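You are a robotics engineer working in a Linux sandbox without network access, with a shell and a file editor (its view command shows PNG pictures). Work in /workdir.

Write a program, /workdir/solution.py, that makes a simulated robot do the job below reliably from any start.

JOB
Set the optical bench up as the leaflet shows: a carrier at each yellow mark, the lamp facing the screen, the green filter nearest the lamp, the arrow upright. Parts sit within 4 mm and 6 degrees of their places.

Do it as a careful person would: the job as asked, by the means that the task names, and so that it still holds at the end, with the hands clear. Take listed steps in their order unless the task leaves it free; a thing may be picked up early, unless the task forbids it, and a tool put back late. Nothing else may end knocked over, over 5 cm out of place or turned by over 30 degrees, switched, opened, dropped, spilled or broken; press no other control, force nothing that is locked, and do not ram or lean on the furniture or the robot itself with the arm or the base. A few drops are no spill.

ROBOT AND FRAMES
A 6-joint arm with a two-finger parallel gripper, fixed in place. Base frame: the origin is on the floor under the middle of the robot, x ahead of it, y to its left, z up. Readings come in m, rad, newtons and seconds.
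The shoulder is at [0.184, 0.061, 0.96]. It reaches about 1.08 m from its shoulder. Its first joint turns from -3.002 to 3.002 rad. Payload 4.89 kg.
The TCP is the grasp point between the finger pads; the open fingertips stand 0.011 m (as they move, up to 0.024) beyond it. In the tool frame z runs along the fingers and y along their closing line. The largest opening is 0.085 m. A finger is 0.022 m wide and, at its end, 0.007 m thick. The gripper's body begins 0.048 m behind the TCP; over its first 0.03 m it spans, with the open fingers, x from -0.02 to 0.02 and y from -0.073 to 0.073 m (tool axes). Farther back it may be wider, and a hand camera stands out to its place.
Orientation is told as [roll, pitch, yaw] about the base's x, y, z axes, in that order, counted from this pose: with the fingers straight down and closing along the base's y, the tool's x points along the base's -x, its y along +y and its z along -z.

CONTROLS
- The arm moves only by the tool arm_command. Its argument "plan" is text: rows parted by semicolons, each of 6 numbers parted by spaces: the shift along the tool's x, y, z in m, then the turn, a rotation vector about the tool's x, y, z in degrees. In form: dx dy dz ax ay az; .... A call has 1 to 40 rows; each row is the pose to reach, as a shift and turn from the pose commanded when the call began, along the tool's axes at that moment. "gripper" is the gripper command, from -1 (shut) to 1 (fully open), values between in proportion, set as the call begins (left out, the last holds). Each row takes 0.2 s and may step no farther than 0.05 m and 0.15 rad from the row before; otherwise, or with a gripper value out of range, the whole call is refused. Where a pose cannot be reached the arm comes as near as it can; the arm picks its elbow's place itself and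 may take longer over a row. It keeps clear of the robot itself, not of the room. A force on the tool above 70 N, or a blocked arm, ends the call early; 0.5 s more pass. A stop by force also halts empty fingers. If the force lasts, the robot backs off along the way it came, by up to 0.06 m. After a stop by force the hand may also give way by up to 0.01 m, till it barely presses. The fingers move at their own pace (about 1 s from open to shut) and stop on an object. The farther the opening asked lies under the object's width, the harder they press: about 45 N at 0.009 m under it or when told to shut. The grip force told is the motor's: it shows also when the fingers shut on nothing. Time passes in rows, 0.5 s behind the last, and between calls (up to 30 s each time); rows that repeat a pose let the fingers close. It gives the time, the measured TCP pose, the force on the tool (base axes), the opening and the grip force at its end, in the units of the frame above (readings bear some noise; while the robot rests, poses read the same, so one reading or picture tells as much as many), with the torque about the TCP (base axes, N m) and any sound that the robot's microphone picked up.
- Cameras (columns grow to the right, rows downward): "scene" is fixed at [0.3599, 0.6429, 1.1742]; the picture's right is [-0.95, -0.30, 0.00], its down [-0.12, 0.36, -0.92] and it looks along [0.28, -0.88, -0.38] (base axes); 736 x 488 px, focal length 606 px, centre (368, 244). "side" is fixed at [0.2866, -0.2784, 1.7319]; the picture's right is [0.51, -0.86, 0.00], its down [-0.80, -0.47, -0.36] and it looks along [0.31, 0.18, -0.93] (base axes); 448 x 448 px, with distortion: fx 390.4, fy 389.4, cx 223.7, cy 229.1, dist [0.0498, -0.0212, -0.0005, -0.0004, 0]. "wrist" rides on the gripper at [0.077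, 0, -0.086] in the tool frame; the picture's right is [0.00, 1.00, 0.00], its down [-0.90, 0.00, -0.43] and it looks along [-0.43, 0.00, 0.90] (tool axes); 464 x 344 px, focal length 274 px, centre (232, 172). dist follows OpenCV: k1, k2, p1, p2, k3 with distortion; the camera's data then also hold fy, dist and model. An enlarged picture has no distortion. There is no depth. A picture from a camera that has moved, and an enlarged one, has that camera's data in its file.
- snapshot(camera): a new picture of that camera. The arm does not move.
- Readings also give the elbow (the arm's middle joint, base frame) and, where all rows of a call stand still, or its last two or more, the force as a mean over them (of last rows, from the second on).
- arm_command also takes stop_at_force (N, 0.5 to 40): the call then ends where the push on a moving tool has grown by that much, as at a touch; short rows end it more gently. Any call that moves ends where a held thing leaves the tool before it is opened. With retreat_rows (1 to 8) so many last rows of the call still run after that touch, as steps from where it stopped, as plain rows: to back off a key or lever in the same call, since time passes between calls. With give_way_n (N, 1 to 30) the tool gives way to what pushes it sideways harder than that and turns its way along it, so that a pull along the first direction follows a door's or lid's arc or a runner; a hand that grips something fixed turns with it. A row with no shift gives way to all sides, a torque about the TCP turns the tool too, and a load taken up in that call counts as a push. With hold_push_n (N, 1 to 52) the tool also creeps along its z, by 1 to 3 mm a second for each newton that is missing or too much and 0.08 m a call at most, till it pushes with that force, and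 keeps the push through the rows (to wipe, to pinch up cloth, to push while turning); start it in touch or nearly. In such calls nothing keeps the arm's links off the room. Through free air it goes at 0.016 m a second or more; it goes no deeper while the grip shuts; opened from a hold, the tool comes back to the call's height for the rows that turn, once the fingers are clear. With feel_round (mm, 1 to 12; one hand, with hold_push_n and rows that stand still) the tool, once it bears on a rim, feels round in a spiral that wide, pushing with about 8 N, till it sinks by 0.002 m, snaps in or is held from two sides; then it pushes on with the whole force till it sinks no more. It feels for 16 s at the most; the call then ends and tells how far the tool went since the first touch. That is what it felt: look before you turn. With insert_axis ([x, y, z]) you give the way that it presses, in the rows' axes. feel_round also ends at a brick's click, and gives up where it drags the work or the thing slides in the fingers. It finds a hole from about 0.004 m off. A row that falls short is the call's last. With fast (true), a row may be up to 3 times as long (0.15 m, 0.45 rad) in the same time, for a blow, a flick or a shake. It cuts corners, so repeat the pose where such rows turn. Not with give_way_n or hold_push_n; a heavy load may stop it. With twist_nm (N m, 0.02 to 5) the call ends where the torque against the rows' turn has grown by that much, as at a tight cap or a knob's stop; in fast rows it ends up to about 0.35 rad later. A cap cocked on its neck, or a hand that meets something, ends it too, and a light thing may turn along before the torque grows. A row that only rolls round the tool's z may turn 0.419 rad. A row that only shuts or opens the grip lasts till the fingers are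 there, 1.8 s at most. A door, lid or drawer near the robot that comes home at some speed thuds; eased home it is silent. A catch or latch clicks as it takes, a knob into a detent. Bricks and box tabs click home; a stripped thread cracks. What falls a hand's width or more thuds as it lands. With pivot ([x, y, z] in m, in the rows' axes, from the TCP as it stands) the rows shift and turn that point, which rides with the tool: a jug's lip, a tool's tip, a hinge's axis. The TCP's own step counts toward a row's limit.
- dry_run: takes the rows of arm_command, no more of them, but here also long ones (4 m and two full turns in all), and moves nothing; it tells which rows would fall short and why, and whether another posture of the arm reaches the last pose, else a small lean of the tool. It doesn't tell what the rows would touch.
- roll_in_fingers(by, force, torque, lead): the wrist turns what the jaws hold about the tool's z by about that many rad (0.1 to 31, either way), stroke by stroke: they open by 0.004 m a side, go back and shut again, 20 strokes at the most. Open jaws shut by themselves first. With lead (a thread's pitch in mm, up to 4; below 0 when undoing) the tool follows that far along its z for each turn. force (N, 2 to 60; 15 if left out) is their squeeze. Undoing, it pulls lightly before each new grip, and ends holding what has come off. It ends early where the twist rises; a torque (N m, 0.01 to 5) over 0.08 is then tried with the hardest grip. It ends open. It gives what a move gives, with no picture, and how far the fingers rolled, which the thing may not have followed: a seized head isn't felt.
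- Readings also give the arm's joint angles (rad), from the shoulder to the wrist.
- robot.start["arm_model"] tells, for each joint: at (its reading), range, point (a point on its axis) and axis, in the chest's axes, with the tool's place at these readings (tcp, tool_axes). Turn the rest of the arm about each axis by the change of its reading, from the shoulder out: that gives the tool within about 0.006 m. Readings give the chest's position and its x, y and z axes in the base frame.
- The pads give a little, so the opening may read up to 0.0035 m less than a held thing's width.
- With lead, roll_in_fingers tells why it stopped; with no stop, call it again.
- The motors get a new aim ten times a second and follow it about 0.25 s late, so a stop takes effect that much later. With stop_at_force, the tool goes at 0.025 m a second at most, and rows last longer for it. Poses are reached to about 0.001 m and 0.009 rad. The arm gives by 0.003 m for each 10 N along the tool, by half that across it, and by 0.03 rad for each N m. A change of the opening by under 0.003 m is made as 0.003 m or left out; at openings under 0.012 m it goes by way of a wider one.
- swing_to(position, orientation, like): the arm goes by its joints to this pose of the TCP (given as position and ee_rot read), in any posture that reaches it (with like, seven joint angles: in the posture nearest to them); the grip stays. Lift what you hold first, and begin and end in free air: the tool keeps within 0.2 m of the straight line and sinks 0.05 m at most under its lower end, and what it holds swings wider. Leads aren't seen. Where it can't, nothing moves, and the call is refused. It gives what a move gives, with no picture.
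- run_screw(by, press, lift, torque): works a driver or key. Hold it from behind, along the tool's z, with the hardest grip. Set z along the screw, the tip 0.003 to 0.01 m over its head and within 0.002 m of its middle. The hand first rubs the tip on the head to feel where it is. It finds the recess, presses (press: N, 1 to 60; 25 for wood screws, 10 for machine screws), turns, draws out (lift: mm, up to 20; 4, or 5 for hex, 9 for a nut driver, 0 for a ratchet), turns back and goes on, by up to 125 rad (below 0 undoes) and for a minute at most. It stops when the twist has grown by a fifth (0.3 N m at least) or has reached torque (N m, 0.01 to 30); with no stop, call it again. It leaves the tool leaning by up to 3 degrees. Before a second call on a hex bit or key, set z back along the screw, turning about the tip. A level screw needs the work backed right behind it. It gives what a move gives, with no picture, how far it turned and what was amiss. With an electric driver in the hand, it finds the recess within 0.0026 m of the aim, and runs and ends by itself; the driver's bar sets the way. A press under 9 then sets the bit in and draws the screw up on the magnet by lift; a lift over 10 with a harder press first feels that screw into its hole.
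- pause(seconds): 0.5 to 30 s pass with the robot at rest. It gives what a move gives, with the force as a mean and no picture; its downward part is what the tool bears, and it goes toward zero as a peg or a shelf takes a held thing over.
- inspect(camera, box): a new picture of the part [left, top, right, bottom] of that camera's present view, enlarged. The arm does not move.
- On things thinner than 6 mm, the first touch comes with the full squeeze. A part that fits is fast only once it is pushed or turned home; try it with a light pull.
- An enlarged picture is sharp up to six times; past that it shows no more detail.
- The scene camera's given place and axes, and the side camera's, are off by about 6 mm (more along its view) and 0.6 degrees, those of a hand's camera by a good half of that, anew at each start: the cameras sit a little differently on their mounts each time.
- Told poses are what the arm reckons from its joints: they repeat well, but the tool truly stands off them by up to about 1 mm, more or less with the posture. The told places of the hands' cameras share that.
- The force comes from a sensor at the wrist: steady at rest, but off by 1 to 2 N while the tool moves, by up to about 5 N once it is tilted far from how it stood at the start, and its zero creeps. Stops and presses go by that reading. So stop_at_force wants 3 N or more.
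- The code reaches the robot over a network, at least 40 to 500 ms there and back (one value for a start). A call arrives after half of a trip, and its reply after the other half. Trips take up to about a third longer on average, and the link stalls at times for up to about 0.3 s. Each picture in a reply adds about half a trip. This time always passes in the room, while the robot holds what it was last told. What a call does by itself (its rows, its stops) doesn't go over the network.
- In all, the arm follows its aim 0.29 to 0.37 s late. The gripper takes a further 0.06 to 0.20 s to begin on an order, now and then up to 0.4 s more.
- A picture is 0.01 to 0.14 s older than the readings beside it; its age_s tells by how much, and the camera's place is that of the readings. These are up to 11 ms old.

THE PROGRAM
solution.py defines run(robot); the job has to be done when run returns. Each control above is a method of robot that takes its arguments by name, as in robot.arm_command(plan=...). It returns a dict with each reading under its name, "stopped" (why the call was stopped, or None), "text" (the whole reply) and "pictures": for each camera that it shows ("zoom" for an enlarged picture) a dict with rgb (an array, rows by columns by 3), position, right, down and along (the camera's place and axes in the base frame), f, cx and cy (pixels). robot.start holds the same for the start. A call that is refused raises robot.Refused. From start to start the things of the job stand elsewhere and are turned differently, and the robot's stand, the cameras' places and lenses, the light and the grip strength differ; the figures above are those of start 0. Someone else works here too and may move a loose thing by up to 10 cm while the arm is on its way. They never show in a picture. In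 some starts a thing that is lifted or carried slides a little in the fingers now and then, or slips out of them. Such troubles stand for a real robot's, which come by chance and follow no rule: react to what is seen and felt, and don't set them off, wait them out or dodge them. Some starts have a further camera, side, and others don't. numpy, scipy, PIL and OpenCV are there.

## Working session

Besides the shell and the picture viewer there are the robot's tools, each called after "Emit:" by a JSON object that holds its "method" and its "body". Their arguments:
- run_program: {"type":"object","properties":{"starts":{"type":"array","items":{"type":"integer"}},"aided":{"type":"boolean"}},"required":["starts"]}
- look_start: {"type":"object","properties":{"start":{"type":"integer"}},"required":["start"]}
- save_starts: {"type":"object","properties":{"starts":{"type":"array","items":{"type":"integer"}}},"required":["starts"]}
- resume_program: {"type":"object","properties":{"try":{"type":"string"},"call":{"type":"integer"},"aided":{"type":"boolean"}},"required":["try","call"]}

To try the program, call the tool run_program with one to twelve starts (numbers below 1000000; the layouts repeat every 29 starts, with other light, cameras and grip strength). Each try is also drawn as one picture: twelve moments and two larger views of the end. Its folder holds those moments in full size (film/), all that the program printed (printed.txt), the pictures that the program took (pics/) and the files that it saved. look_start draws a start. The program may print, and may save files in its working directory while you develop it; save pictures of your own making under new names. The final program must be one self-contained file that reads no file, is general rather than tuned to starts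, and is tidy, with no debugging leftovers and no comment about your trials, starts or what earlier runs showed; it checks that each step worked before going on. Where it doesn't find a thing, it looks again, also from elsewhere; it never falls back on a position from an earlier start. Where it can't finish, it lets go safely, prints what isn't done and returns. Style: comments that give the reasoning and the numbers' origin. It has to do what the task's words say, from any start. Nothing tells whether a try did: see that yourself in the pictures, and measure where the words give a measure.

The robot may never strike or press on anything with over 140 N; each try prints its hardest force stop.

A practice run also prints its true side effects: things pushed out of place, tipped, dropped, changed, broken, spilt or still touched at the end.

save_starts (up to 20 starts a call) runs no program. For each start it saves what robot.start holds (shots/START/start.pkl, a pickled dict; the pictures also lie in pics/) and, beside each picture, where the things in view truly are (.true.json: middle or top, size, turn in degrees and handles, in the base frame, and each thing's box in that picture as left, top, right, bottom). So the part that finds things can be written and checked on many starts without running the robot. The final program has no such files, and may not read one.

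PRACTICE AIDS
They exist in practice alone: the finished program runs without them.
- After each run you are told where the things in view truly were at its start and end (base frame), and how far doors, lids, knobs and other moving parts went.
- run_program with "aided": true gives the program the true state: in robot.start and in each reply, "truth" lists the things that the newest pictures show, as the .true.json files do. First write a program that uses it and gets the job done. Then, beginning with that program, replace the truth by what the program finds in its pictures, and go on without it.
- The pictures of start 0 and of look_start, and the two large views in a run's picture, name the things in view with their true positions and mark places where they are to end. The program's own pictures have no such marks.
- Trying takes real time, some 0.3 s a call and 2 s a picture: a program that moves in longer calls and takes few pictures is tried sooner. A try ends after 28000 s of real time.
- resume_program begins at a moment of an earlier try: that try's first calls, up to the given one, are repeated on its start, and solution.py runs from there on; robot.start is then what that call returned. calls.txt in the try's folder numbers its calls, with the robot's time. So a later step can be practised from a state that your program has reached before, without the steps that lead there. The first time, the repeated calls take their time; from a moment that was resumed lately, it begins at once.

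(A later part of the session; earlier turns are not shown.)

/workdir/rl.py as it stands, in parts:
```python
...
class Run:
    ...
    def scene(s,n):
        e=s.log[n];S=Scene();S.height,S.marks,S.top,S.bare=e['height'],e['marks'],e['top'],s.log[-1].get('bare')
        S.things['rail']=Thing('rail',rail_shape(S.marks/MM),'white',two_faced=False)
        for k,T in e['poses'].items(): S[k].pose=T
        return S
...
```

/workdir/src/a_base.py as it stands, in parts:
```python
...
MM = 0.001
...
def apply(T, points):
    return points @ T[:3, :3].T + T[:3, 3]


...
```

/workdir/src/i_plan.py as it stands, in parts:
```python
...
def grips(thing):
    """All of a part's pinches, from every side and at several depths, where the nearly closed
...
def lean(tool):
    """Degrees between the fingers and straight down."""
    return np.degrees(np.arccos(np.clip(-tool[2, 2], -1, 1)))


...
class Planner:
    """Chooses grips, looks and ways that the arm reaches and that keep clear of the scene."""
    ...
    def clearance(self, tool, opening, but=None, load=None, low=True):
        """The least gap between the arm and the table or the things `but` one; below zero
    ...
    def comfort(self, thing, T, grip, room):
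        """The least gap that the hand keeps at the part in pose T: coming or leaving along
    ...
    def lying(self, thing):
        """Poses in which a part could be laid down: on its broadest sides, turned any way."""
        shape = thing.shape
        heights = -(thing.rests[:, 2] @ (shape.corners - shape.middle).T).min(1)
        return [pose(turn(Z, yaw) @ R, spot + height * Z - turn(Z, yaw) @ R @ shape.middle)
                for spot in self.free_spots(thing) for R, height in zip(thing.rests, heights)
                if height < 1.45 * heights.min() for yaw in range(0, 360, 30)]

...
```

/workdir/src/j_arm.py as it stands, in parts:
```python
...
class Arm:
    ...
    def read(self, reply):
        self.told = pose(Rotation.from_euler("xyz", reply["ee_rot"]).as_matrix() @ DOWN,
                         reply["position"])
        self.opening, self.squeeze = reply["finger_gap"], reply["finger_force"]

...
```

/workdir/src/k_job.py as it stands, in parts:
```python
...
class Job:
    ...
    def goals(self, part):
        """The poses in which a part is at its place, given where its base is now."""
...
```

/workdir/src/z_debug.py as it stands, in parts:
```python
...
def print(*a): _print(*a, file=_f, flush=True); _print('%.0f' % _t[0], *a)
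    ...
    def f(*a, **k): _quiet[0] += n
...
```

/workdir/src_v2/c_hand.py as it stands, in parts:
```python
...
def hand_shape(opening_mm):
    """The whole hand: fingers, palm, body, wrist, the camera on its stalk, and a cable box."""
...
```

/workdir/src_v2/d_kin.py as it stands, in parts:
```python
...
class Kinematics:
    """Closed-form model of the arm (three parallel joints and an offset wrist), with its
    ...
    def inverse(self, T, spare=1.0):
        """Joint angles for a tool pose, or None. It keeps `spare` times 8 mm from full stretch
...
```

```bash
cd /workdir && cat src/f_parts.py src/g_search.py
```

```text
# ---------------------------------------------------------------- the things of the job
# All sizes are in mm, measured on enlarged pictures. They are the sizes that a camera sees,
# which rounded edges make about 0.15 mm smaller a side than the solids.

def square(half, z, x=0):
    return [(x - half, -half, z), (x + half, -half, z), (x + half, half, z), (x - half, half, z)]


def post(top):
    """The square steel post of a mounted part. Its tapered tip is the part's origin."""
    return Piece(square(3, 0) + square(5, 3) + square(5, top))


@functools.lru_cache(maxsize=None)
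def carrier_shape():
    pieces = [block(17.85, (s * 12.55, s * 19.85), (0, 12), "dark") for s in (1, -1)]
    pieces += [block(17.85, 19.85, (12, 19.9), "dark"), block(10.8, 10.8, (19.9, 43.75), "dark")]
    lines = outline(square(5.6, 43.75), Z)
    for s, x in itertools.product((1, -1), (0.83, -0.83)):      # the white index line
        lines += outline([(x, s * 10.8, 19.9), (x, s * 19.85, 19.9)], Z, False)
        lines += outline([(x, s * 19.85, 3), (x, s * 19.85, 19.9)], s * Y, False)
    return Shape(pieces, lines)


def frame_shape(half_width, half_depth, grooves, colour):
    """A bar on a post, and two uprights with grooves 4 mm wide."""
    pieces = [post(34.1), block(half_width, half_depth, (34.1, 39.85), colour)]
    walls = [-half_depth] + [y + side for y in grooves for side in (-2, 2)] + [half_depth]
    for s in (1, -1):
        lip, back = s * (half_width - 8.2), s * (half_width - 3.8)
        pieces.append(block((back, s * half_width), half_depth, (39.85, 77.9), colour))
        pieces += [block((lip, back), wall, (39.85, 77.9), colour)
                   for wall in zip(walls[::2], walls[1::2])]
    return Shape(pieces)


def lens_shape():
    ring = drum([(26.9, -6), (27.9, -5), (27.9, 5), (26.9, 6)], 65, "yellow")
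    lines = outline(circle(20.9, 6, 65), Y) + outline(circle(20.9, -6, 65), -Y)
    return Shape([post(38), ring], lines, paint=lambda p, colour:
                 np.where(np.hypot(p[:, 0], p[:, 2] - 65) < 21, "", colour))


def lamp_shape():
    """The lamp shines along its +y."""
    pieces = [post(45), drum([(18, -30), (21, -27), (21, 22)], 65, "red"),
              drum([(22.3, 22), (22.3, 31.5), (21.7, 32)], 65, "dark")]
    ribs = [(a, b, unit(((a + b) / 2 - 0.065 * Z) * [1, 0, 1]))
            for y in (-14.5, -24) for a, b, _ in outline(circle(21.3, y, 65), None)]
    return Shape(pieces, outline(circle(18, 32, 65), Y) + ribs, paint=lambda p, colour:
                 np.where((p[:, 1] > 31.9) & (np.hypot(p[:, 0], p[:, 2] - 65) < 18), "", colour))


def slide_shape(half_width, height, colour, figure=(), paint=None):
    """A plate 3 mm thick, with a figure (x, z) on both faces."""
    lines = [edge for s in (1, -1) if len(figure)
             for edge in outline([(x, s * 1.45, z) for x, z in figure], s * Y)]
    return Shape([block(half_width, 1.45, (0, height), colour)], lines, paint)


def arrow_shape():
    figure = [(0, 43.5), (13, 27), (4.2, 27), (4.2, 8), (-4.2, 8), (-4.2, 27), (-13, 27)]
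    return slide_shape(24.9, 56, "dark", figure, lambda p, colour:
                       np.where((np.abs(p[:, 0]) < 11) & (np.abs(p[:, 2] - 25) < 17), "", colour))


def rail_shape(marks):
    """The rail's origin is on the table under the ridge; its scale runs along +x."""
    ridge = [(x, s * y, z) for x in (-250, 250) for s in (1, -1)
             for y, z in ((12, 18), (12, 31.4), (9.6, 34))]
    pieces = [block(254.6, (-45.5, 29.4), (10, 18), "white"), Piece(ridge, "white")]
    pieces += [block((s * 220.4, s * 249.5), (-53.4, 45.3), (3, 10), "dark") for s in (1, -1)]
    lines = [edge for mark in marks for s in (1, -1)
             for edge in outline([(mark + s * 18, y, 18) for y in (-44.5, -13)], Z, False)]

    def paint(p, colour):
        marked = (np.abs(p[:, :1] - marks).min(1) < 18) & (p[:, 1] < -13) & (p[:, 2] > 17.9)
        return np.where(marked, "yellow", colour)

    return Shape(pieces, lines, paint, 3 * MM)


def wood_shape(half_length, half_width, height, holes=()):
    lines = [edge for x in holes for edge in outline(square(5.75, height, x), Z)]
    return Shape([block(half_length, half_width, (0, height), "wood")], lines, step=3 * MM)


def leaflet_shape():
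    """An A3 board that leans back by 28 degrees, towards its +y; its origin is its foot."""
    return Shape([Piece(block(210, (0, 3), (0, 297)).corners / MM @ turn(X, -28).T, "white")],
                 step=6 * MM)


def resting(shape):
    """Orientations in which a shape lies firmly on a table: the faces of its hull that have
    its centre of volume at least 3.5 mm inside them."""
    hull = Piece(shape.corners / MM)
    centre = np.average([p.middle for p in shape.pieces], 0, [p.hull.volume for p in shape.pieces])
    found = []
    for plane in hull.planes:
        R = Rotation.align_vectors([-Z], [plane[:3]])[0].as_matrix()
        foot = centre - (plane[:3] @ centre + plane[3]) * plane[:3]
        firm = hull.gap(foot + 3.5 * MM * np.array([X, -X, Y, -Y]) @ R).max() < 0.1 * MM
        if firm and all(R[2] @ other[2] < 0.95 for other in found):
            found.append(R)
    return found


# How far a fit may stray from its first guess: 3 x mm, then 3 x degrees.
FREE, SEATED, LEVEL = (4, 4, 4, 6, 6, 6), (2, 2, 0.7, 2, 2, 3), (3, 3, 0.3, 0.05, 0.05, 2)


class Thing:
    """A thing on the table. `colour` is what it is searched by. A pinch (rank, axis, point,
    width) is a way to hold it: the jaws close along the axis on that width round that point,
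    and rank 0 is the surest. Things without pinches stay where they are. `foot` names what it
    stands on, and `seats` lists for each kind of foot where this thing takes one.
    `lookalikes` are turns of it that change little in a picture."""

    def __init__(self, name, shape, colour, pinches=(), foot=None, seats=None, lookalikes=(),
                 two_faced=True):
        self.name, self.shape, self.colour = name, shape, colour
        self.pinches = [(rank, axis, np.array(point) * MM, width * MM)
                        for rank, axis, point, width in pinches]
        self.foot, self.seats, self.lookalikes = foot, seats or {}, lookalikes
        self.twins = [np.eye(4), pose(turn(Z, 180))][:1 + two_faced]
        self.rests = np.array(resting(shape) if pinches else [np.eye(3)])
        self.play = FREE if pinches else LEVEL
        self.pose = None

    @property
    def middle(self):
        return apply(self.pose, self.shape.middle)

    @property
    def solid(self):
        return self.shape.pieces, self.pose


def rolls(height, step):
    """Turns about a level axis through a part's faces, every `step` degrees."""
    axis = pose(p=(0, 0, height * MM))
    return [axis @ pose(turn(Y, a)) @ inv(axis) for a in range(step, 360, step)]


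def carrier(number):
    pinches = [(0, Y, (0, 0, 34), 22), (1, X, (0, 0, 34), 22),
               (2, X, (0, 0, 16), 36), (3, Y, (0, 0, 12), 40)]
    return Thing(f"carrier {number}", carrier_shape(), "dark", pinches, "channel",
                 {"post": [(0, 0, 22)]}, [pose(turn(Z, 90))])


# Frames and slides are best held by their side edges: held by their faces, they are edge-on
# to the hand camera, which then cannot tell whether they have slid.

BY_THE_POST = [(5.5, axis, (0, 0, 27), 10) for axis in (X, Y)]


def frame(name, half_width, half_depth, grooves, colour):
    width, depth, upright = 2 * half_width + 0.3, 2 * half_depth + 0.3, half_width - 4
    pinches = [(0, X, (0, 0, 58), width), (1, X, (0, 0, 68), width)] if width < 80 else []
    pinches += [(5, Y, (0, 0, 37), depth)] + BY_THE_POST
    for x in upright, -upright:
        pinches += [(1.5, X, (x, 0, 60), 8.5), (4, Z, (x, 0, 56), 44), (6, Y, (x, 0, 62), depth)]
    return Thing(name, frame_shape(half_width, half_depth, grooves, colour), colour, pinches,
                 "post", {"plate": [(0, y, 40) for y in grooves]})


def slide(name, shape, colour):
    width, _, height = np.ptp(shape.corners, axis=0) / MM
    pinches = [(0, X, (0, 0, height - 7), width + 0.2), (3, X, (0, 0, height / 2), width + 0.2),
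               (3, Z, (0, 0, height / 2), height), (4, X, (0, 0, 7), width + 0.2)]
    pinches += [(6, Y, (x, 0, z), 3) for x in (8 - width / 2, width / 2 - 8) for z in (8, height - 8)]
    return Thing(name, shape, colour, pinches, "plate", lookalikes=rolls(height / 2, 90))


def holder(name, half_length, holes):
    return Thing(name, wood_shape(half_length, 27.8, 23.8, holes), "wood",
                 seats={"post": [(x, 0, 5) for x in holes]})


def kit():
    """Everything that stands on the table besides the rail, in the order in which it is
    searched: where a small thing could pass for part of a large one, the large one is first."""
    def across(rank, width):
        return [(rank + abs(a) / 25, turn(Y, a) @ X, (0, 0, 65), width)
                for a in (0, 30, -30, 60, -60)]

    rim = [(5, Y, 65 * Z + turn(Y, a) @ (23 * Z), 12) for a in range(-135, 136, 45)]
    things = [
        Thing("leaflet", leaflet_shape(), "white", two_faced=False),
        # The rack looks the same from both ends, but its slots do not: both ways are listed.
        Thing("rack", wood_shape(170, 26, 17), "wood",
              seats={"plate": [(x, 0, 3) for x in (-135, -55, -40, 40, 55, 135)]}),
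        holder("long holder", 124.8, (-90.4, 0, 90.4)),
        holder("short holder", 89.8, (-56, 56)),
        slide("arrow", arrow_shape(), "dark"),
        slide("screen", slide_shape(40, 60, "white"), "white"),
        slide("filter", slide_shape(24.9, 56, "green"), "green"),
        slide("aperture", slide_shape(24.95, 56, "bare", circle(6, 0, 25, 16)[:, ::2]), "bare"),
        frame("single frame", 29.35, 5.9, [0], "blue"),
        Thing("lens", lens_shape(), "yellow", across(0, 56) + rim + BY_THE_POST, "post",
              lookalikes=rolls(65, 8)),
        frame("double frame", 29.4, 13.85, [-9.2, 9.2], "yellow"),
        Thing("lamp", lamp_shape(), "red",
              [(0, Y, (0, 1, 65), 62), (1.5, Y, (0, 0, 28), 10), (2, X, (0, 0, 28), 10),
               (5, Z, (0, -17, 65), 42.4)] + across(2, 42.4),
              "post", lookalikes=rolls(65, 8), two_faced=False),
        frame("wide frame", 44.3, 5.9, [0], "dark")] + [carrier(n + 1) for n in range(5)]
    return {thing.name: thing for thing in things}


# ---------------------------------------------------------------- searching for a shape

def sphere(n):
    """Directions spread evenly over the sphere."""
    z, a = 1 - (2 * np.arange(n) + 1) / n, np.arange(n) * np.pi * (3 - np.sqrt(5))
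    return np.column_stack([np.sqrt(1 - z**2) * np.cos(a), np.sqrt(1 - z**2) * np.sin(a), z])


SIDES = sphere(160)


def spread(weights, n):
    """n indices, drawn evenly in proportion to the weights."""
    total = np.cumsum(weights + 1e-9)
    return np.searchsorted(total, (np.arange(n) + 0.5) / n * total[-1])


EDGES, FACES, HALO = 48, 32, 20          # how many points of each sort stand for a shape


@functools.lru_cache(maxsize=None)
def aspects(shape):
    """What shows of a shape from each of the SIDES: points of its edges, of its coloured faces
    and of a halo just outside those; the edges' directions; the other points' colours; and
    the coloured area, against its mean over all sides."""
    painted = shape.colours != ""
    numbers = np.array([list(COLOURS).index(c) if c else 0 for c in shape.colours])
    nearest = KDTree(shape.skin).query(shape.points)[1]
    own, rows = [(shape.pieces, np.eye(4))], []
    for side in SIDES:
        eye = shape.middle + 2 * side
        k, sure = shape.showing(eye)
        length = np.linalg.norm(np.cross(shape.along[k], side), axis=1)
        edges = k[spread(sure * length, EDGES)]
        area = np.maximum(shape.normals @ side, 0) * painted
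        area[area > 0] *= ~hidden(shape.skin[area > 0] + 0.4 * MM * side, eye, own)
        faces = spread(area, FACES)
        beside = shape.points[k] + 4 * MM * shape.outward(k, side)
        clear = (sure == 1) & painted[nearest[k]] & ~hidden(beside - side, eye, own)
        halo = spread(length * clear, HALO)
        points = np.vstack([shape.points[edges], shape.skin[faces], beside[halo]])
        rows.append((np.float32(points - shape.middle), np.float32(shape.along[edges]),
                     numbers[np.r_[faces, nearest[k[halo]]]], area.sum()))
    points, along, colours, area = map(np.array, zip(*rows))
    return points, along, colours, area / area.mean()


class Sketch:
    """A view cut down to about 1.3 mm a pixel, for judging thousands of poses at once: its
    colours, and the distance to the nearest edge in each of eight directions."""

    def __init__(self, view, near, solids):
        self.camera = view.camera
        depth = np.linalg.norm(near - self.camera[:3, 3])
        scale = min(1.0, depth / view.f / (1.3 * MM))
        self.f, self.centre = view.f * scale, (view.centre + 0.5) * scale - 0.5

        def small(image):
            return cv2.resize(np.float32(image), None, fx=scale, fy=scale,
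                              interpolation=cv2.INTER_AREA)

        self.open = small(view.uncovered(solids)) > 0.99
        self.open[[0, -1]] = self.open[:, [0, -1]] = False
        self.colours = np.array([cv2.GaussianBlur(small(m), (0, 0), 0.8)
                                 for m in view.masks.values()])
        shade = cv2.GaussianBlur(np.log(small(view.rgb) + 40), (0, 0), 0.7)
        dx, dy = (cv2.Sobel(shade, -1, i, 1 - i, scale=1000 / 8) for i in (1, 0))
        edge = cv2.Canny(dx.astype(np.int16), dy.astype(np.int16), 20, 35, L2gradient=True) > 0
        doubled = np.sum((dy - 1j * dx)**2, 2)          # twice the angle of the edge's run
        self.gaps = np.array([cv2.distanceTransform(
            np.uint8(~edge | (np.abs(np.angle(doubled * np.exp(-2j * a))) > np.pi / 4)),
            cv2.DIST_L2, 3) for a in np.arange(8) * np.pi / 8])

    def tally(self, shape, R, middle, blur):
        """For each pose: the share of its edges that match and that are in view, and the
        area that has the right colour (less the halo's) and that is in view."""
        points, along, colours, area = aspects(shape)
        tallies = np.zeros((4, len(R)))
        ahead = apply(inv(self.camera), middle)
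        margin = shape.radius * self.f
        pixels = ahead[:, :2] * self.f + ahead[:, 2:] * self.centre       # times their depth
        k = ((pixels > -margin) & (pixels < ahead[:, 2:] * self.open.shape[::-1] + margin)).all(1)
        R, middle, ahead = R[k], middle[k], ahead[k]
        side = (np.einsum("nij,ni->nj", R, self.camera[:3, 3] - middle) @ SIDES.T).argmax(1)
        into = np.float32(self.camera[:3, :3].T @ R).transpose(0, 2, 1)
        local = points[side] @ into + np.float32(ahead)[:, None]
        flat = local[..., :2] / np.maximum(local[..., 2:], 0.01)
        u, v = (np.clip(flat[..., k] * self.f + self.centre[k] + 0.5, 0,
                        self.open.shape[1 - k] - 1).astype(int) for k in (0, 1))
        run = along[side] @ into
        run = run[..., :2] - flat[:, :EDGES] * run[..., 2:]
        way = np.rint(np.arctan2(run[..., 1], run[..., 0]) * 8 / np.pi).astype(int) % 8
        seen = self.open[v, u]
        gaps = self.gaps[way, v[:, :EDGES], u[:, :EDGES]]
        edge = np.exp(-0.5 * (gaps / blur)**2) * seen[:, :EDGES]
        colour = self.colours[colours[side], v[:, EDGES:], u[:, EDGES:]] * seen[:, EDGES:]
        colour = colour[:, :FACES].mean(1) - 0.7 * colour[:, FACES:].mean(1)
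        tallies[:, k] = [edge.mean(1), seen[:, :EDGES].mean(1), area[side] * colour,
                         area[side] * seen[:, EDGES:EDGES + FACES].mean(1)]
        return tallies


def likeness(shape, R, middle, sketches, blur):
    """How well poses match the sketches, from 0 to about 1. A part of one more view is
    counted as missed, so a pose that is barely in view, or only edge-on, scores low."""
    edge, edges, colour, area = sum(s.tally(shape, R, middle, blur) for s in sketches)
    return np.maximum(colour / (area + 0.7), 0.01) * (0.3 + edge / (edges + 0.3))


def distinct(R, middle, scores, n, apart, degrees):
    """Indices of the n best poses that differ from each other in place or in turn."""
    chosen, scores = [], scores.copy()
    while len(chosen) < n and scores.max() >= 0:
        best = scores.argmax()
        chosen.append(best)
        turned = np.einsum("nij,ij->n", R, R[best]) < 1 + 2 * np.cos(np.radians(degrees))
        scores[~turned & (np.linalg.norm(middle - middle[best], axis=1) < apart)] = -1
    return chosen


def search(shape, R, middle, sketches, floor, level, rng):
    """Breed the best poses from first guesses: each round keeps fewer of them and shakes them
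    less. A `level` shape only slides and turns on the table, and none sinks below `floor`."""
    corners = shape.corners[ConvexHull(shape.corners).vertices] - shape.middle
    free = np.array([1, 1, 0, 0, 0, 1] if level else [1, 1, 0.7, 0.7, 0.7, 1])
    for shake, blur, keep in [(7, 4, 60), (5, 3, 50), (4, 2.5, 30), (3, 2, 20), (2, 1.5, 12),
                              (1.5, 1.2, 8), (1, 1, 6)]:
        scores = likeness(shape, R, middle, sketches, blur)
        best = distinct(R, middle, scores, keep, 0.015, 25)
        parents = np.repeat(best, 900 // len(best))
        noise = rng.normal(size=(len(parents), 6)) * free * shake * MM
        noise *= rng.random(noise.shape) < 0.5
        noise[::900 // len(best)] = 0
        R = Rotation.from_rotvec(noise[:, 3:] * 1.5 / shape.radius).as_matrix() @ R[parents]
        middle = middle[parents] + noise[:, :3]
        if level:       # only its ends tell where a long thing lies lengthwise
            middle += R[:, :, 0] * (1, 1, 0) * rng.permutation(noise[:, :1]) * (shape.radius / 0.03 - 1)
        else:
            middle[:, 2] = np.maximum(middle[:, 2], floor - (R[:, 2] @ corners.T).min(1))
    scores = likeness(shape, R, middle, sketches, 1)
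    best = distinct(R, middle, scores, 3, 0.015, 25)
    return R[best], middle[best]


def vote(views, points, colour):
    """The share of the views that show the colour at each of the points, and how many views
    show each point at all."""
    total, count = np.zeros((2, len(points)))
    for view in views:
        u, v = np.clip(view.project(points)[0] + 0.5, 0, view.size - 1).astype(int).T
        seen = view.uncovered()[v, u]
        total += view.masks[colour][v, u] * seen
        count += seen
    return total / np.maximum(count, 1), count


def grid(*axes):
    return np.stack(np.meshgrid(*axes, indexing="ij"), -1)
```

```bash
cd /workdir && cat src/e_vision.py src/d_kin.py; cat rl.py; cat tt.py; cat st.sh
```

```text
# ---------------------------------------------------------------- pictures

# Ranges of log(red / green), log(blue / green) and log(green). They count from the colour of
# the table top in the same picture, which cancels the light, the cast and the exposure.
COLOURS = {"table": [(-0.035, 0.035), (-0.03, 0.03), (-0.8, 0.5)],
           "yellow": [(0.05, 0.4), (-9, -0.5), (-1.6, 1)],
           "blue": [(-9, -0.1), (0.26, 9), (-2, 0.5)],
           "red": [(0.45, 9), (-0.3, 0.4), (-2.2, 0.5)],
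           "green": [(-9, -0.22), (-9, -0.2), (-2, 0.5)],
           "wood": [(0.08, 0.2), (-0.27, -0.08), (-1, 0)],
           "white": [(-0.09, 0.025), (0.04, 0.16), (-0.6, 1)],
           "bare": [(0.015, 0.11), (-0.11, 0.01), (-0.9, -0.2)],   # steel that mirrors the wood
           "dark": [(-0.15, 0.15), (-0.15, 0.26), (-9, -0.8)]}


def tones(rgb):
    red, green, blue = np.moveaxis(np.log(rgb + 2), -1, 0)
    return np.stack([red - green, blue - green, green], -1)


class Optics:
    """What is learnt about the hand camera: its true seat, and the table's tint in it."""

    def __init__(self):
        self.mount, self.tint = np.eye(4), None

    def learn_tint(self, views):
        """The table top is the commonest tint among the bright pixels."""
        every = np.vstack([tones(v.smooth()[::3, ::3]).reshape(-1, 3) for v in views])
        bright = every[every[:, 2] > np.percentile(every[:, 2], 60), :2]
        counts, us, vs = np.histogram2d(*bright.T, bins=np.arange(-0.8, 0.8, 0.01))
        i, j = np.unravel_index(cv2.GaussianBlur(counts, (0, 0), 1).argmax(), counts.shape)
        self.tint = np.median(bright[np.abs(bright - [us[i], vs[j]]).max(1) < 0.03], axis=0)


class View:
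    """One picture of the hand camera, with the places of camera and hand."""

    def __init__(self, picture, opening, optics):
        self.optics = optics
        self.rgb = picture["rgb"]
        axes = np.column_stack([picture[k] for k in ("right", "down", "along")])
        self.told = pose(Rotation.from_matrix(axes).as_matrix(), picture["position"])
        self.tool = self.told @ inv(CAMERA)
        self.f, self.centre = picture["f"], np.array([picture["cx"], picture["cy"]]) - 0.5
        self.size = np.array(self.rgb.shape[1::-1])
        self.hand = (finger_pieces(round(opening, 3)), self.tool)
        smooth = self.smooth()
        self.brightness = smooth.mean(2)
        self.slopes = [cv2.Sobel(smooth, -1, i, 1 - i, scale=1 / 8) for i in (1, 0)]

    def smooth(self):
        return cv2.GaussianBlur(np.float32(self.rgb), (0, 0), 0.8)

    @property
    def camera(self):
        return self.told @ self.optics.mount

    def masks(self):
        """For each colour, where the picture has it."""
        tone = tones(self.smooth()) - np.r_[self.optics.tint, 0].astype(np.float32)
        table = np.abs(tone[..., :2]).max(2) < 0.03
        light = tone[..., 2]
        tone[..., 2] -= np.percentile(light[table] if table.mean() > 0.03 else light, 75)
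        return {name: cv2.inRange(tone, *np.transpose(box).astype(float)) > 0
                for name, box in COLOURS.items()}

    def uncovered(self, solids=()):
        """Where neither the hand nor the solids are in the picture."""
        mask = np.ones(self.rgb.shape[:2], np.float32)
        for pieces, T in [self.hand, *solids]:
            for piece in pieces:
                pixels, depth = self.project(apply(T, piece.corners))
                if depth.min() > 0.01:
                    cv2.fillConvexPoly(mask, cv2.convexHull(pixels.round().astype(np.int32)), 0)
        mask = cv2.erode(mask, np.ones((9, 9)))
        mask[[0, -1]] = mask[:, [0, -1]] = 0
        return mask

    def project(self, points):
        """Pixels and depths of points in the base frame."""
        local = apply(inv(self.camera), points)
        depth = np.maximum(local[..., 2], 1e-3)
        return local[..., :2] / depth[..., None] * self.f + self.centre, depth

    def rays(self, pixels):
        local = (np.asarray(pixels, float) - self.centre) / self.f
        return np.concatenate([local, np.ones_like(local[..., :1])], -1) @ self.camera[:3, :3].T

    def onto(self, pixels, height):
        """Where the pixels' rays meet a level plane."""
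        rays, eye = self.rays(pixels), self.camera[:3, 3]
        return eye + rays * (height - eye[2]) / np.minimum(rays[..., 2:], -1e-3)

    def sees(self, points, solids, border=3):
        pixels = self.project(points)[0]
        seen = ((pixels > border) & (pixels < self.size - 1 - border)).all(1)
        eye = self.camera[:3, 3]
        lifted = points[seen] + 0.4 * MM * unit(eye - points[seen])
        seen[seen] = ~hidden(lifted, eye, [self.hand] + solids)
        return seen

    def edges(self, shape, T, solids):
        """The edge points of a shape that show: place in the shape, pixel, unit normal in the
        picture, depth, and how sure each is to stand out."""
        k, sure = shape.showing(apply(inv(T), self.camera[:3, 3]))
        seen = self.sees(apply(T, shape.points[k]), solids)
        k, sure = k[seen], sure[seen]
        pixels, depth = self.project(apply(T, shape.points[k]))
        ahead = self.project(apply(T, shape.points[k] + 0.1 * MM * shape.along[k]))[0]
        return shape.points[k], pixels, unit(ahead - pixels)[:, ::-1] * [1, -1], depth, sure

    def steps(self, pixels, normals, reach, most=4):
        """The strongest colour steps across each edge point, within `reach` pixels: their
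        offsets along the normal, and strengths from 0 to 1."""
        offsets = np.arange(-reach - 1, reach + 2, dtype=np.float32)
        tangents = normals[:, ::-1] * [1, -1]
        grid = pixels[:, None] + offsets[:, None] * normals[:, None]
        dx, dy = (sum(sample(s, grid + k * tangents[:, None]) for k in (-1.5, 0, 1.5)) / 3
                  for s in self.slopes)
        across, aslant = (np.linalg.norm(dx * v[:, None, :1] + dy * v[:, None, 1:], axis=2)
                          for v in (normals, tangents))
        # Contrast counts against the local brightness, so black on grey is an edge too.
        contrast = np.maximum(across - 1.5 * aslant, 0) / (sample(self.brightness, grid) + 40)
        before, here, after = across[:, :-2], across[:, 1:-1], across[:, 2:]
        contrast = np.where((here > before) & (here >= after), contrast[:, 1:-1], 0)
        exact = offsets[1:-1] + 0.5 * (before - after) / np.minimum(before - 2 * here + after, -1e-6)
        best = np.argsort(-contrast, axis=1)[:, :most]
        contrast = np.take_along_axis(contrast, best, 1)
        # The cameras' grain gives contrasts of about 0.01.
        return np.take_along_axis(exact, best, 1), contrast**2 / (contrast**2 + 0.03**2)


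def sample(image, pixels):
    """Bilinear lookup; `pixels` is rows by columns by 2."""
    return cv2.remap(image, pixels.astype(np.float32), None, cv2.INTER_LINEAR,
                     borderMode=cv2.BORDER_REPLICATE)


# ---------------------------------------------------------------- fitting shapes to pictures

class Matches:
    """The edges of one shape in one view, each with the colour steps found near it."""

    def __init__(self, view, shape, T, solids, reach):
        self.view = view
        self.points, pixels, self.normals, depth, self.sure = view.edges(shape, T, solids)
        self.scale = depth / view.f                     # metres a pixel
        self.places = self.strength = np.zeros((0, 1))
        if len(pixels):
            offsets, self.strength = view.steps(pixels, self.normals,
                                                int(reach / np.median(self.scale)) + 2)
            self.places = np.sum(pixels * self.normals, 1)[:, None] + offsets

    def misses(self, T, blur):
        """For each edge point the miss (m) to its likeliest step, and that step's weight."""
        pixels = self.view.project(apply(T, self.points))[0]
        miss = (self.places - np.sum(pixels * self.normals, 1)[:, None]) * self.scale[:, None]
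        blur = np.maximum(blur, 0.7 * self.scale)[:, None]
        weight = self.strength * np.exp(-0.5 * (miss / blur)**2)
        best = np.arange(len(miss)), weight.argmax(1)
        return miss[best], weight[best]

    def gradient(self, T, frame):
        """How each edge point moves across its edge for a small twist about `frame`."""
        points = apply(T, self.points)
        local = apply(inv(self.view.camera), points)
        slope = np.c_[self.normals, -np.sum(self.normals * local[:, :2], 1) / local[:, 2]]
        slope = slope @ self.view.camera[:3, :3].T @ frame[:3, :3]
        return np.c_[slope, np.cross(apply(inv(frame), points), slope)]


def refine(shape, T, views, solids, play, frame=None, blurs=(2, 1.2, 0.7, 0.4, 0.3), prior=None):
    """Fit a shape's pose to the colour steps in the views. `play` is how far it may be from
    the prior pose, as standard deviations (3 x mm, 3 x degrees) in `frame`: level axes through
    its middle unless given. Returns the pose and the share of its edges that were found."""
    prior = T if prior is None else prior
    frame = pose(p=apply(prior, shape.middle)) if frame is None else frame
    stiffness = np.diag(1 / (np.asarray(play) * np.repeat([MM, np.pi / 180], 3))**2)
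    for blur in np.array(blurs) * MM:
        matches = [Matches(view, shape, T, solids, 2.5 * blur) for view in views]
        for _ in range(3):
            H = stiffness.copy()
            g = -stiffness @ untwist(inv(frame) @ T @ inv(prior) @ frame)
            for m in matches:
                miss, weight = m.misses(T, blur)
                J = m.gradient(T, frame)
                # Neighbouring points share their errors: about five count as one.
                weight = weight / (5 * np.maximum(blur, m.scale)**2)
                H += (J.T * weight) @ J
                g += (J.T * weight) @ miss
            T = frame @ twist(np.linalg.solve(H, g)) @ inv(frame) @ T
    found = np.concatenate([m.misses(T, 0.5 * MM)[1] for m in matches])
    counts = np.concatenate([m.sure for m in matches])
    return T, float(found @ counts / (counts.sum() + 5))



def calibrate(optics, shape, T, views):
    """Fit the camera's seat on the hand together with the pose of a shape that stood still
    in views from many sides. Returns the pose."""
    # The seat is told to about 4 mm and 0.4 degrees; the shape is left free.
    stiffness = np.diag(1 / np.repeat([0.05, 0.2, 5 * MM, 0.007], 3)**2)
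    for blur in np.array([7, 6, 5, 4, 3, 2.5, 2, 1.4, 1, 0.7, 0.5, 0.35, 0.3]) * MM:
        matches = [Matches(view, shape, T, [], 2.5 * blur) for view in views]
        for _ in range(3):
            H, g = stiffness.copy(), -stiffness @ np.r_[np.zeros(6), untwist(optics.mount)]
            for m in matches:
                miss, weight = m.misses(T, blur)
                J = np.c_[m.gradient(T, T), -m.gradient(T, m.view.camera)]
                weight = weight / (5 * np.maximum(blur, m.scale)**2)
                H += (J.T * weight) @ J
                g += (J.T * weight) @ miss
            step = np.linalg.solve(H, g)
            T, optics.mount = T @ twist(step[:6]), optics.mount @ twist(step[6:])
    return T

# ---------------------------------------------------------------- the arm's kinematics

class Kinematics:
    """Closed-form model of the arm (three parallel joints and an offset wrist), with its
    lengths taken from arm_model. Only the posture of the start is used: elbow up."""

    def __init__(self, start):
        model = start["arm_model"]
        real = [i for i, axis in enumerate(model["axis"]) if any(axis)]
        point = np.array(model["point"])[real] + start["chest position"]
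        across = np.array(model["axis"][real[1]])
        self.real = real
        self.limits = np.array(model["range"])[real]
        self.base = point[0]
        self.offsets = (point[1:5] - point[0]) @ across
        flat = point - np.outer((point - point[0]) @ across, across)
        self.upper = np.linalg.norm(flat[2] - flat[1])
        self.fore = np.linalg.norm(flat[3] - flat[2])
        self.link = abs((point[5] - point[4]) @ model["axis"][real[4]])
        tcp = np.array(model["tcp"]) + start["chest position"]
        self.hand = (tcp - point[4]) @ model["axis"][real[5]]

    def _plane(self, q1):
        return np.array([np.cos(q1), np.sin(q1), 0]), np.array([-np.sin(q1), np.cos(q1), 0])

    def forward(self, q):
        """The tool's pose, and the elbow and the three corners of the wrist."""
        out, across = self._plane(q[0])
        pitch = q[1] + q[2] - q[3]
        elbow = self.base + self.upper * (np.sin(q[1]) * out + np.cos(q[1]) * Z)
        first = elbow + self.fore * (np.sin(q[1] + q[2]) * out + np.cos(q[1] + q[2]) * Z)
        second = first + self.offsets[3] * across
        link = np.cos(pitch) * out - np.sin(pitch) * Z
        third = second + self.link * link
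        z = (-np.cos(pitch) * Z - np.sin(pitch) * out) * np.sin(q[4]) + across * np.cos(q[4])
        x = -link * np.cos(q[5]) - np.cross(z, link) * np.sin(q[5])
        tool = pose(np.column_stack([x, np.cross(z, x), z]), third + self.hand * z)
        return tool, np.array([elbow, first, second, third])

    def inverse(self, T, spare=1.0):
        """Joint angles for a tool pose, or None. It keeps `spare` times 8 mm from full stretch
        and 0.06 rad from the joints' ends, and some 20 degrees from the wrist's singular line."""
        x, z = T[:3, 0], T[:3, 2]
        wrist = T[:3, 3] - self.hand * z - self.base
        radius = np.hypot(wrist[0], wrist[1])
        if radius < 2 * self.offsets[3]:
            return None
        q1 = np.arctan2(wrist[1], wrist[0]) - np.arcsin(self.offsets[3] / radius)
        out, across = self._plane(q1)
        if abs(z @ across) > np.cos(np.radians(15 + 5 * spare)):
            return None
        pitch = np.arctan2(-z @ out, -z[2])
        a = wrist @ out - self.link * np.cos(pitch)
        b = wrist[2] + self.link * np.sin(pitch)
        span = np.hypot(a, b)
        if not 0.25 < span < self.upper + self.fore - 0.008 * spare:
            return None
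        q3 = np.arccos((span**2 - self.upper**2 - self.fore**2) / (2 * self.upper * self.fore))
        q2 = np.arctan2(a, b) - np.arctan2(self.fore * np.sin(q3),
                                           self.upper + self.fore * np.cos(q3))
        link = np.cos(pitch) * out - np.sin(pitch) * Z
        q6 = np.arctan2(-x @ np.cross(z, link), -x @ link)
        q = np.array([q1, q2, q3, q2 + q3 - pitch, np.arccos(z @ across), q6])
        inside = (q > self.limits[:, 0] + 0.06 * spare) & (q < self.limits[:, 1] - 0.06 * spare)
        return q if inside.all() else None

from lib import *
class Run:
    def __init__(s,d):
        d=glob.glob(f'runs/{d}*')[0] if not d.startswith('runs') else d
        s.log=pickle.load(open(d+'/log.pkl','rb'));s.kit=kit()
    def view(s,n):
        e=s.log[n];o=Optics();o.mount=e['mount'] if n>21 else s.log[22]['mount'];o.tint=s.log[-1]['tint']
        p=dict(e['pic']);p['rgb']=cv2.imdecode(p['rgb'],1);return View(p,e['opening'],o)
    def scene(s,n):
        e=s.log[n];S=Scene();S.height,S.marks,S.top,S.bare=e['height'],e['marks'],e['top'],s.log[-1].get('bare')
        S.things['rail']=Thing('rail',rail_shape(S.marks/MM),'white',two_faced=False)
        for k,T in e['poses'].items(): S[k].pose=T
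        return S
    def show(s,n,fits=True):
        v=s.view(n);it=[(s.kit[k].shape,T) for k,T,q in s.log[n]['fits'] if k in s.kit] if fits else []
        im=draw(v,it);cv2.putText(im,str(n),(5,20),0,0.6,(255,0,255),2);return im
def mont(ims,cols=2,w=690,f='/tmp/a.png'):
    ims=[cv2.resize(i,(w,int(w*344/464)),interpolation=cv2.INTER_AREA) for i in ims]
    while len(ims)%cols: ims.append(ims[0]*0)
    cv2.imwrite(f,np.vstack([np.hstack(ims[i:i+cols]) for i in range(0,len(ims),cols)])[...,::-1])
if __name__=='__main__':
    R=Run(sys.argv[1]);ns=[a for a in sys.argv[2:]]
    cols=2 if len(ns)<=4 else 3
    mont([R.show(int(n.strip('r')),not n.endswith('r')) for n in ns],cols,690 if cols==2 else 464)
exec(open('rl.py').read().split("if __name__")[0])
R=Run('runs/013_start292');S=R.scene(102);K=Kinematics(R.log[-1]['start']);P=Planner(K,S)
J=Job.__new__(Job);J.scene=S;l=S['lamp'];g=J.goals(l);m=P.next_move(l,g)
c,gr,r0,goal,r1=m;hov=backed(l.pose@gr.tool,RUN_UP);cur=R.view(101).tool
print(K.inverse(hov),K.inverse(cur),P.clearance(hov,gr.opened(r0),low=False),P.clearance(hov,0.085,low=False),P.clearance(hov,0.085), P.route(cur,hov,0.085) is None,P.route(cur,hov,gr.opened(r0)) is None)
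R=Run('runs/013_start313');S=R.scene(192);K=Kinematics(R.log[-1]['start']);P=Planner(K,S)
J.scene=S;f=S['filter'];g=J.goals(f);print(f.rests[:,2])
import collections
for T in P.lying(f)[:12]:
    C=collections.Counter()
    for gr in grips(f):
        for G in g:
            if lean(T@gr.tool)<55 and lean(G@gr.tool)<55:
                C[round(gr.rank,1),K.inverse(T@gr.tool) is not None and P.comfort(f,T,gr,0.004)>0,K.inverse(G@gr.tool) is not None and P.comfort(f,G,gr,0.004)>0]+=1
    print({k:v for k,v in C.items() if k[1]})
#!/bin/bash
# summary of troubles in a run
for d in runs/$1_start*; do echo "#### $d $(tail -1 $d/log.txt)"; grep -nE "SLID [0-9.]+ |^[a-zA-Z]|STOP [^s]|STOP stopped in row [0-9]+: [^F]|SOUND|gone|NO PLAN" $d/log.txt | awk '{ if (match($0,/SLID [0-9.]+ [0-9.]+/)) { split(substr($0,RSTART,RLENGTH),a," "); if (a[2]<2 && a[3]<2.5) next } print substr($0,1,210) }' | head -${2:-25}; done
```

```bash
cd /workdir && pkill -f mon.txt; cat > tt.py <<'EOF'
exec(open('rl.py').read().split("if __name__")[0])
R=Run('runs/013_start313');S=R.scene(192);K=Kinematics(R.log[-1]['start']);P=Planner(K,S)
J=Job.__new__(Job);J.scene=S;f=S['filter'];g=J.goals(f);print(f.rests[:,2], f.pose)
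Ls=P.lying(f);print(len(Ls))
T=Ls[0];print(T)
for gr in grips(f):
    for G in g:
        if lean(T@gr.tool)<55 and lean(G@gr.tool)<55 and gr.rank<4:
            tool=T@gr.tool
            hs=hand_shape(round(gr.width/MM))
            print('%.1f %.0f %.0f'%(gr.rank,lean(tool),lean(G@gr.tool)), K.inverse(tool) is not None, '%.4f'%(apply(tool,hs.corners)[:,2].min()-S.height), P.clearance(tool,gr.width,but=f), P.comfort(f,T,gr,.004), P.comfort(f,G,gr,.004))
EOF
python3 tt.py | head -80
```

```text
[[ 0.  1.  0.]
 [-0. -1.  0.]] [[ 0.0974  0.0009  0.9952  0.8065]
 [-0.9952  0.0027  0.0974  0.2301]
 [-0.0026 -1.      0.0012  0.7412]
 [ 0.      0.      0.      1.    ]]
48
[[ 1.     0.     0.     0.69 ]
 [ 0.     0.    -1.     0.218]
 [ 0.     1.     0.     0.742]
 [ 0.     0.     0.     1.   ]]
0.0 37 53 True -0.0164 -0.014353322483173227 -1 -1
0.0 37 52 True -0.0164 -0.014353322483173227 -1 -1
0.6 37 53 True -0.0132 -0.011179909122008282 -1 -1
0.6 37 52 True -0.0132 -0.011179909122008282 -1 -1
1.2 37 53 True -0.0108 -0.008799849101134518 -1 -1
1.2 37 52 True -0.0108 -0.008799849101134518 -1 -1
1.8 37 53 True -0.0084 -0.006419789080260864 -1 -1
1.8 37 52 True -0.0084 -0.006419789080260864 -1 -1
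0.0 37 53 True -0.0164 -0.014353322483173227 -1 -1
0.0 37 52 True -0.0164 -0.014353322483173227 -1 -1
0.6 37 53 True -0.0132 -0.011179909122008282 -1 -1
0.6 37 52 True -0.0132 -0.011179909122008282 -1 -1
1.2 37 53 True -0.0108 -0.008799849101134518 -1 -1
1.2 37 52 True -0.0108 -0.008799849101134518 -1 -1
1.8 37 53 True -0.0084 -0.006419789080260864 -1 -1
1.8 37 52 True -0.0084 -0.006419789080260864 -1 -1
0.0 45 45 True -0.0162 -0.014227669529663702 -1 -1
0.0 45 45 True -0.0162 -0.014227669529663702 -1 -1
0.6 45 45 True -0.0134 -0.011399242404917522 -1 -1
0.6 45 45 True -0.0134 -0.011399242404917522 -1 -1
1.2 45 45 True -0.0113 -0.009277922061357914 -1 -1
1.2 45 45 True -0.0113 -0.009277922061357914 -1 -1
1.8 45 45 True -0.0092 -0.007156601717798196 -1 -1
1.8 45 45 True -0.0092 -0.007156601717798196 -1 -1
0.0 45 45 True -0.0162 -0.014227669529663702 -1 -1
0.0 45 45 True -0.0162 -0.014227669529663702 -1 -1
0.6 45 45 True -0.0134 -0.011399242404917522 -1 -1
0.6 45 45 True -0.0134 -0.011399242404917522 -1 -1
1.2 45 45 True -0.0113 -0.009277922061357914 -1 -1
1.2 45 45 True -0.0113 -0.009277922061357914 -1 -1
1.8 45 45 True -0.0092 -0.007156601717798196 -1 -1
1.8 45 45 True -0.0092 -0.007156601717798196 -1 -1
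0.0 52 38 True -0.0158 -0.01379954674932571 -1 -1
0.0 52 37 True -0.0158 -0.01379954674932571 -1 -1
0.6 52 38 True -0.0134 -0.011364501033290788 -1 -1
0.6 52 37 True -0.0134 -0.011364501033290788 -1 -1
1.2 52 38 True -0.0115 -0.009538216746264651 -1 -1
1.2 52 37 True -0.0115 -0.009538216746264651 -1 -1
1.8 52 38 True -0.0097 -0.007711932459238404 -1 0.0016418410271685103
1.8 52 37 True -0.0097 -0.007711932459238404 -1 -1
0.0 52 38 True -0.0286 -0.02664894593931577 -1 -1
0.0 52 37 True -0.0286 -0.02664894593931577 -1 -1
0.6 52 38 True -0.0262 -0.02421390022328085 -1 -1
0.6 52 37 True -0.0262 -0.02421390022328085 -1 -1
1.2 52 38 True -0.0244 -0.022387615936254712 -1 -1
1.2 52 37 True -0.0244 -0.022387615936254712 -1 -1
1.8 52 38 True -0.0226 -0.020561331649228465 -1 0.0016418410271685103
1.8 52 37 True -0.0226 -0.020561331649228465 -1 -1
3.0 37 53 True -0.0164 -0.014353322483173227 -1 -1
3.0 37 52 True -0.0164 -0.014353322483173227 -1 -1
3.6 37 53 True -0.0132 -0.011179909122008282 -1 -1
3.6 37 52 True -0.0132 -0.011179909122008282 -1 -1
3.0 37 53 True -0.0164 -0.014353322483173227 -1 -1
3.0 37 52 True -0.0164 -0.014353322483173227 -1 -1
3.6 37 53 True -0.0132 -0.011179909122008282 -1 -1
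3.6 37 52 True -0.0132 -0.011179909122008282 -1 -1
3.0 45 45 True -0.0162 -0.014227669529663702 -1 -1
3.0 45 45 True -0.0162 -0.014227669529663702 -1 -1
3.6 45 45 True -0.0134 -0.011399242404917522 -1 -1
3.6 45 45 True -0.0134 -0.011399242404917522 -1 -1
3.0 45 45 True -0.0162 -0.014227669529663702 -1 -1
3.0 45 45 True -0.0162 -0.014227669529663702 -1 -1
3.6 45 45 True -0.0134 -0.011399242404917522 -1 -1
3.6 45 45 True -0.0134 -0.011399242404917522 -1 -1
3.0 52 38 True -0.0158 -0.01379954674932571 -1 -1
3.0 52 37 True -0.0158 -0.01379954674932571 -1 -1
3.6 52 38 True -0.0134 -0.011364501033290788 -1 -1
3.6 52 37 True -0.0134 -0.011364501033290788 -1 -1
3.0 52 38 True -0.0286 -0.02664894593931577 -1 -1
3.0 52 37 True -0.0286 -0.02664894593931577 -1 -1
```

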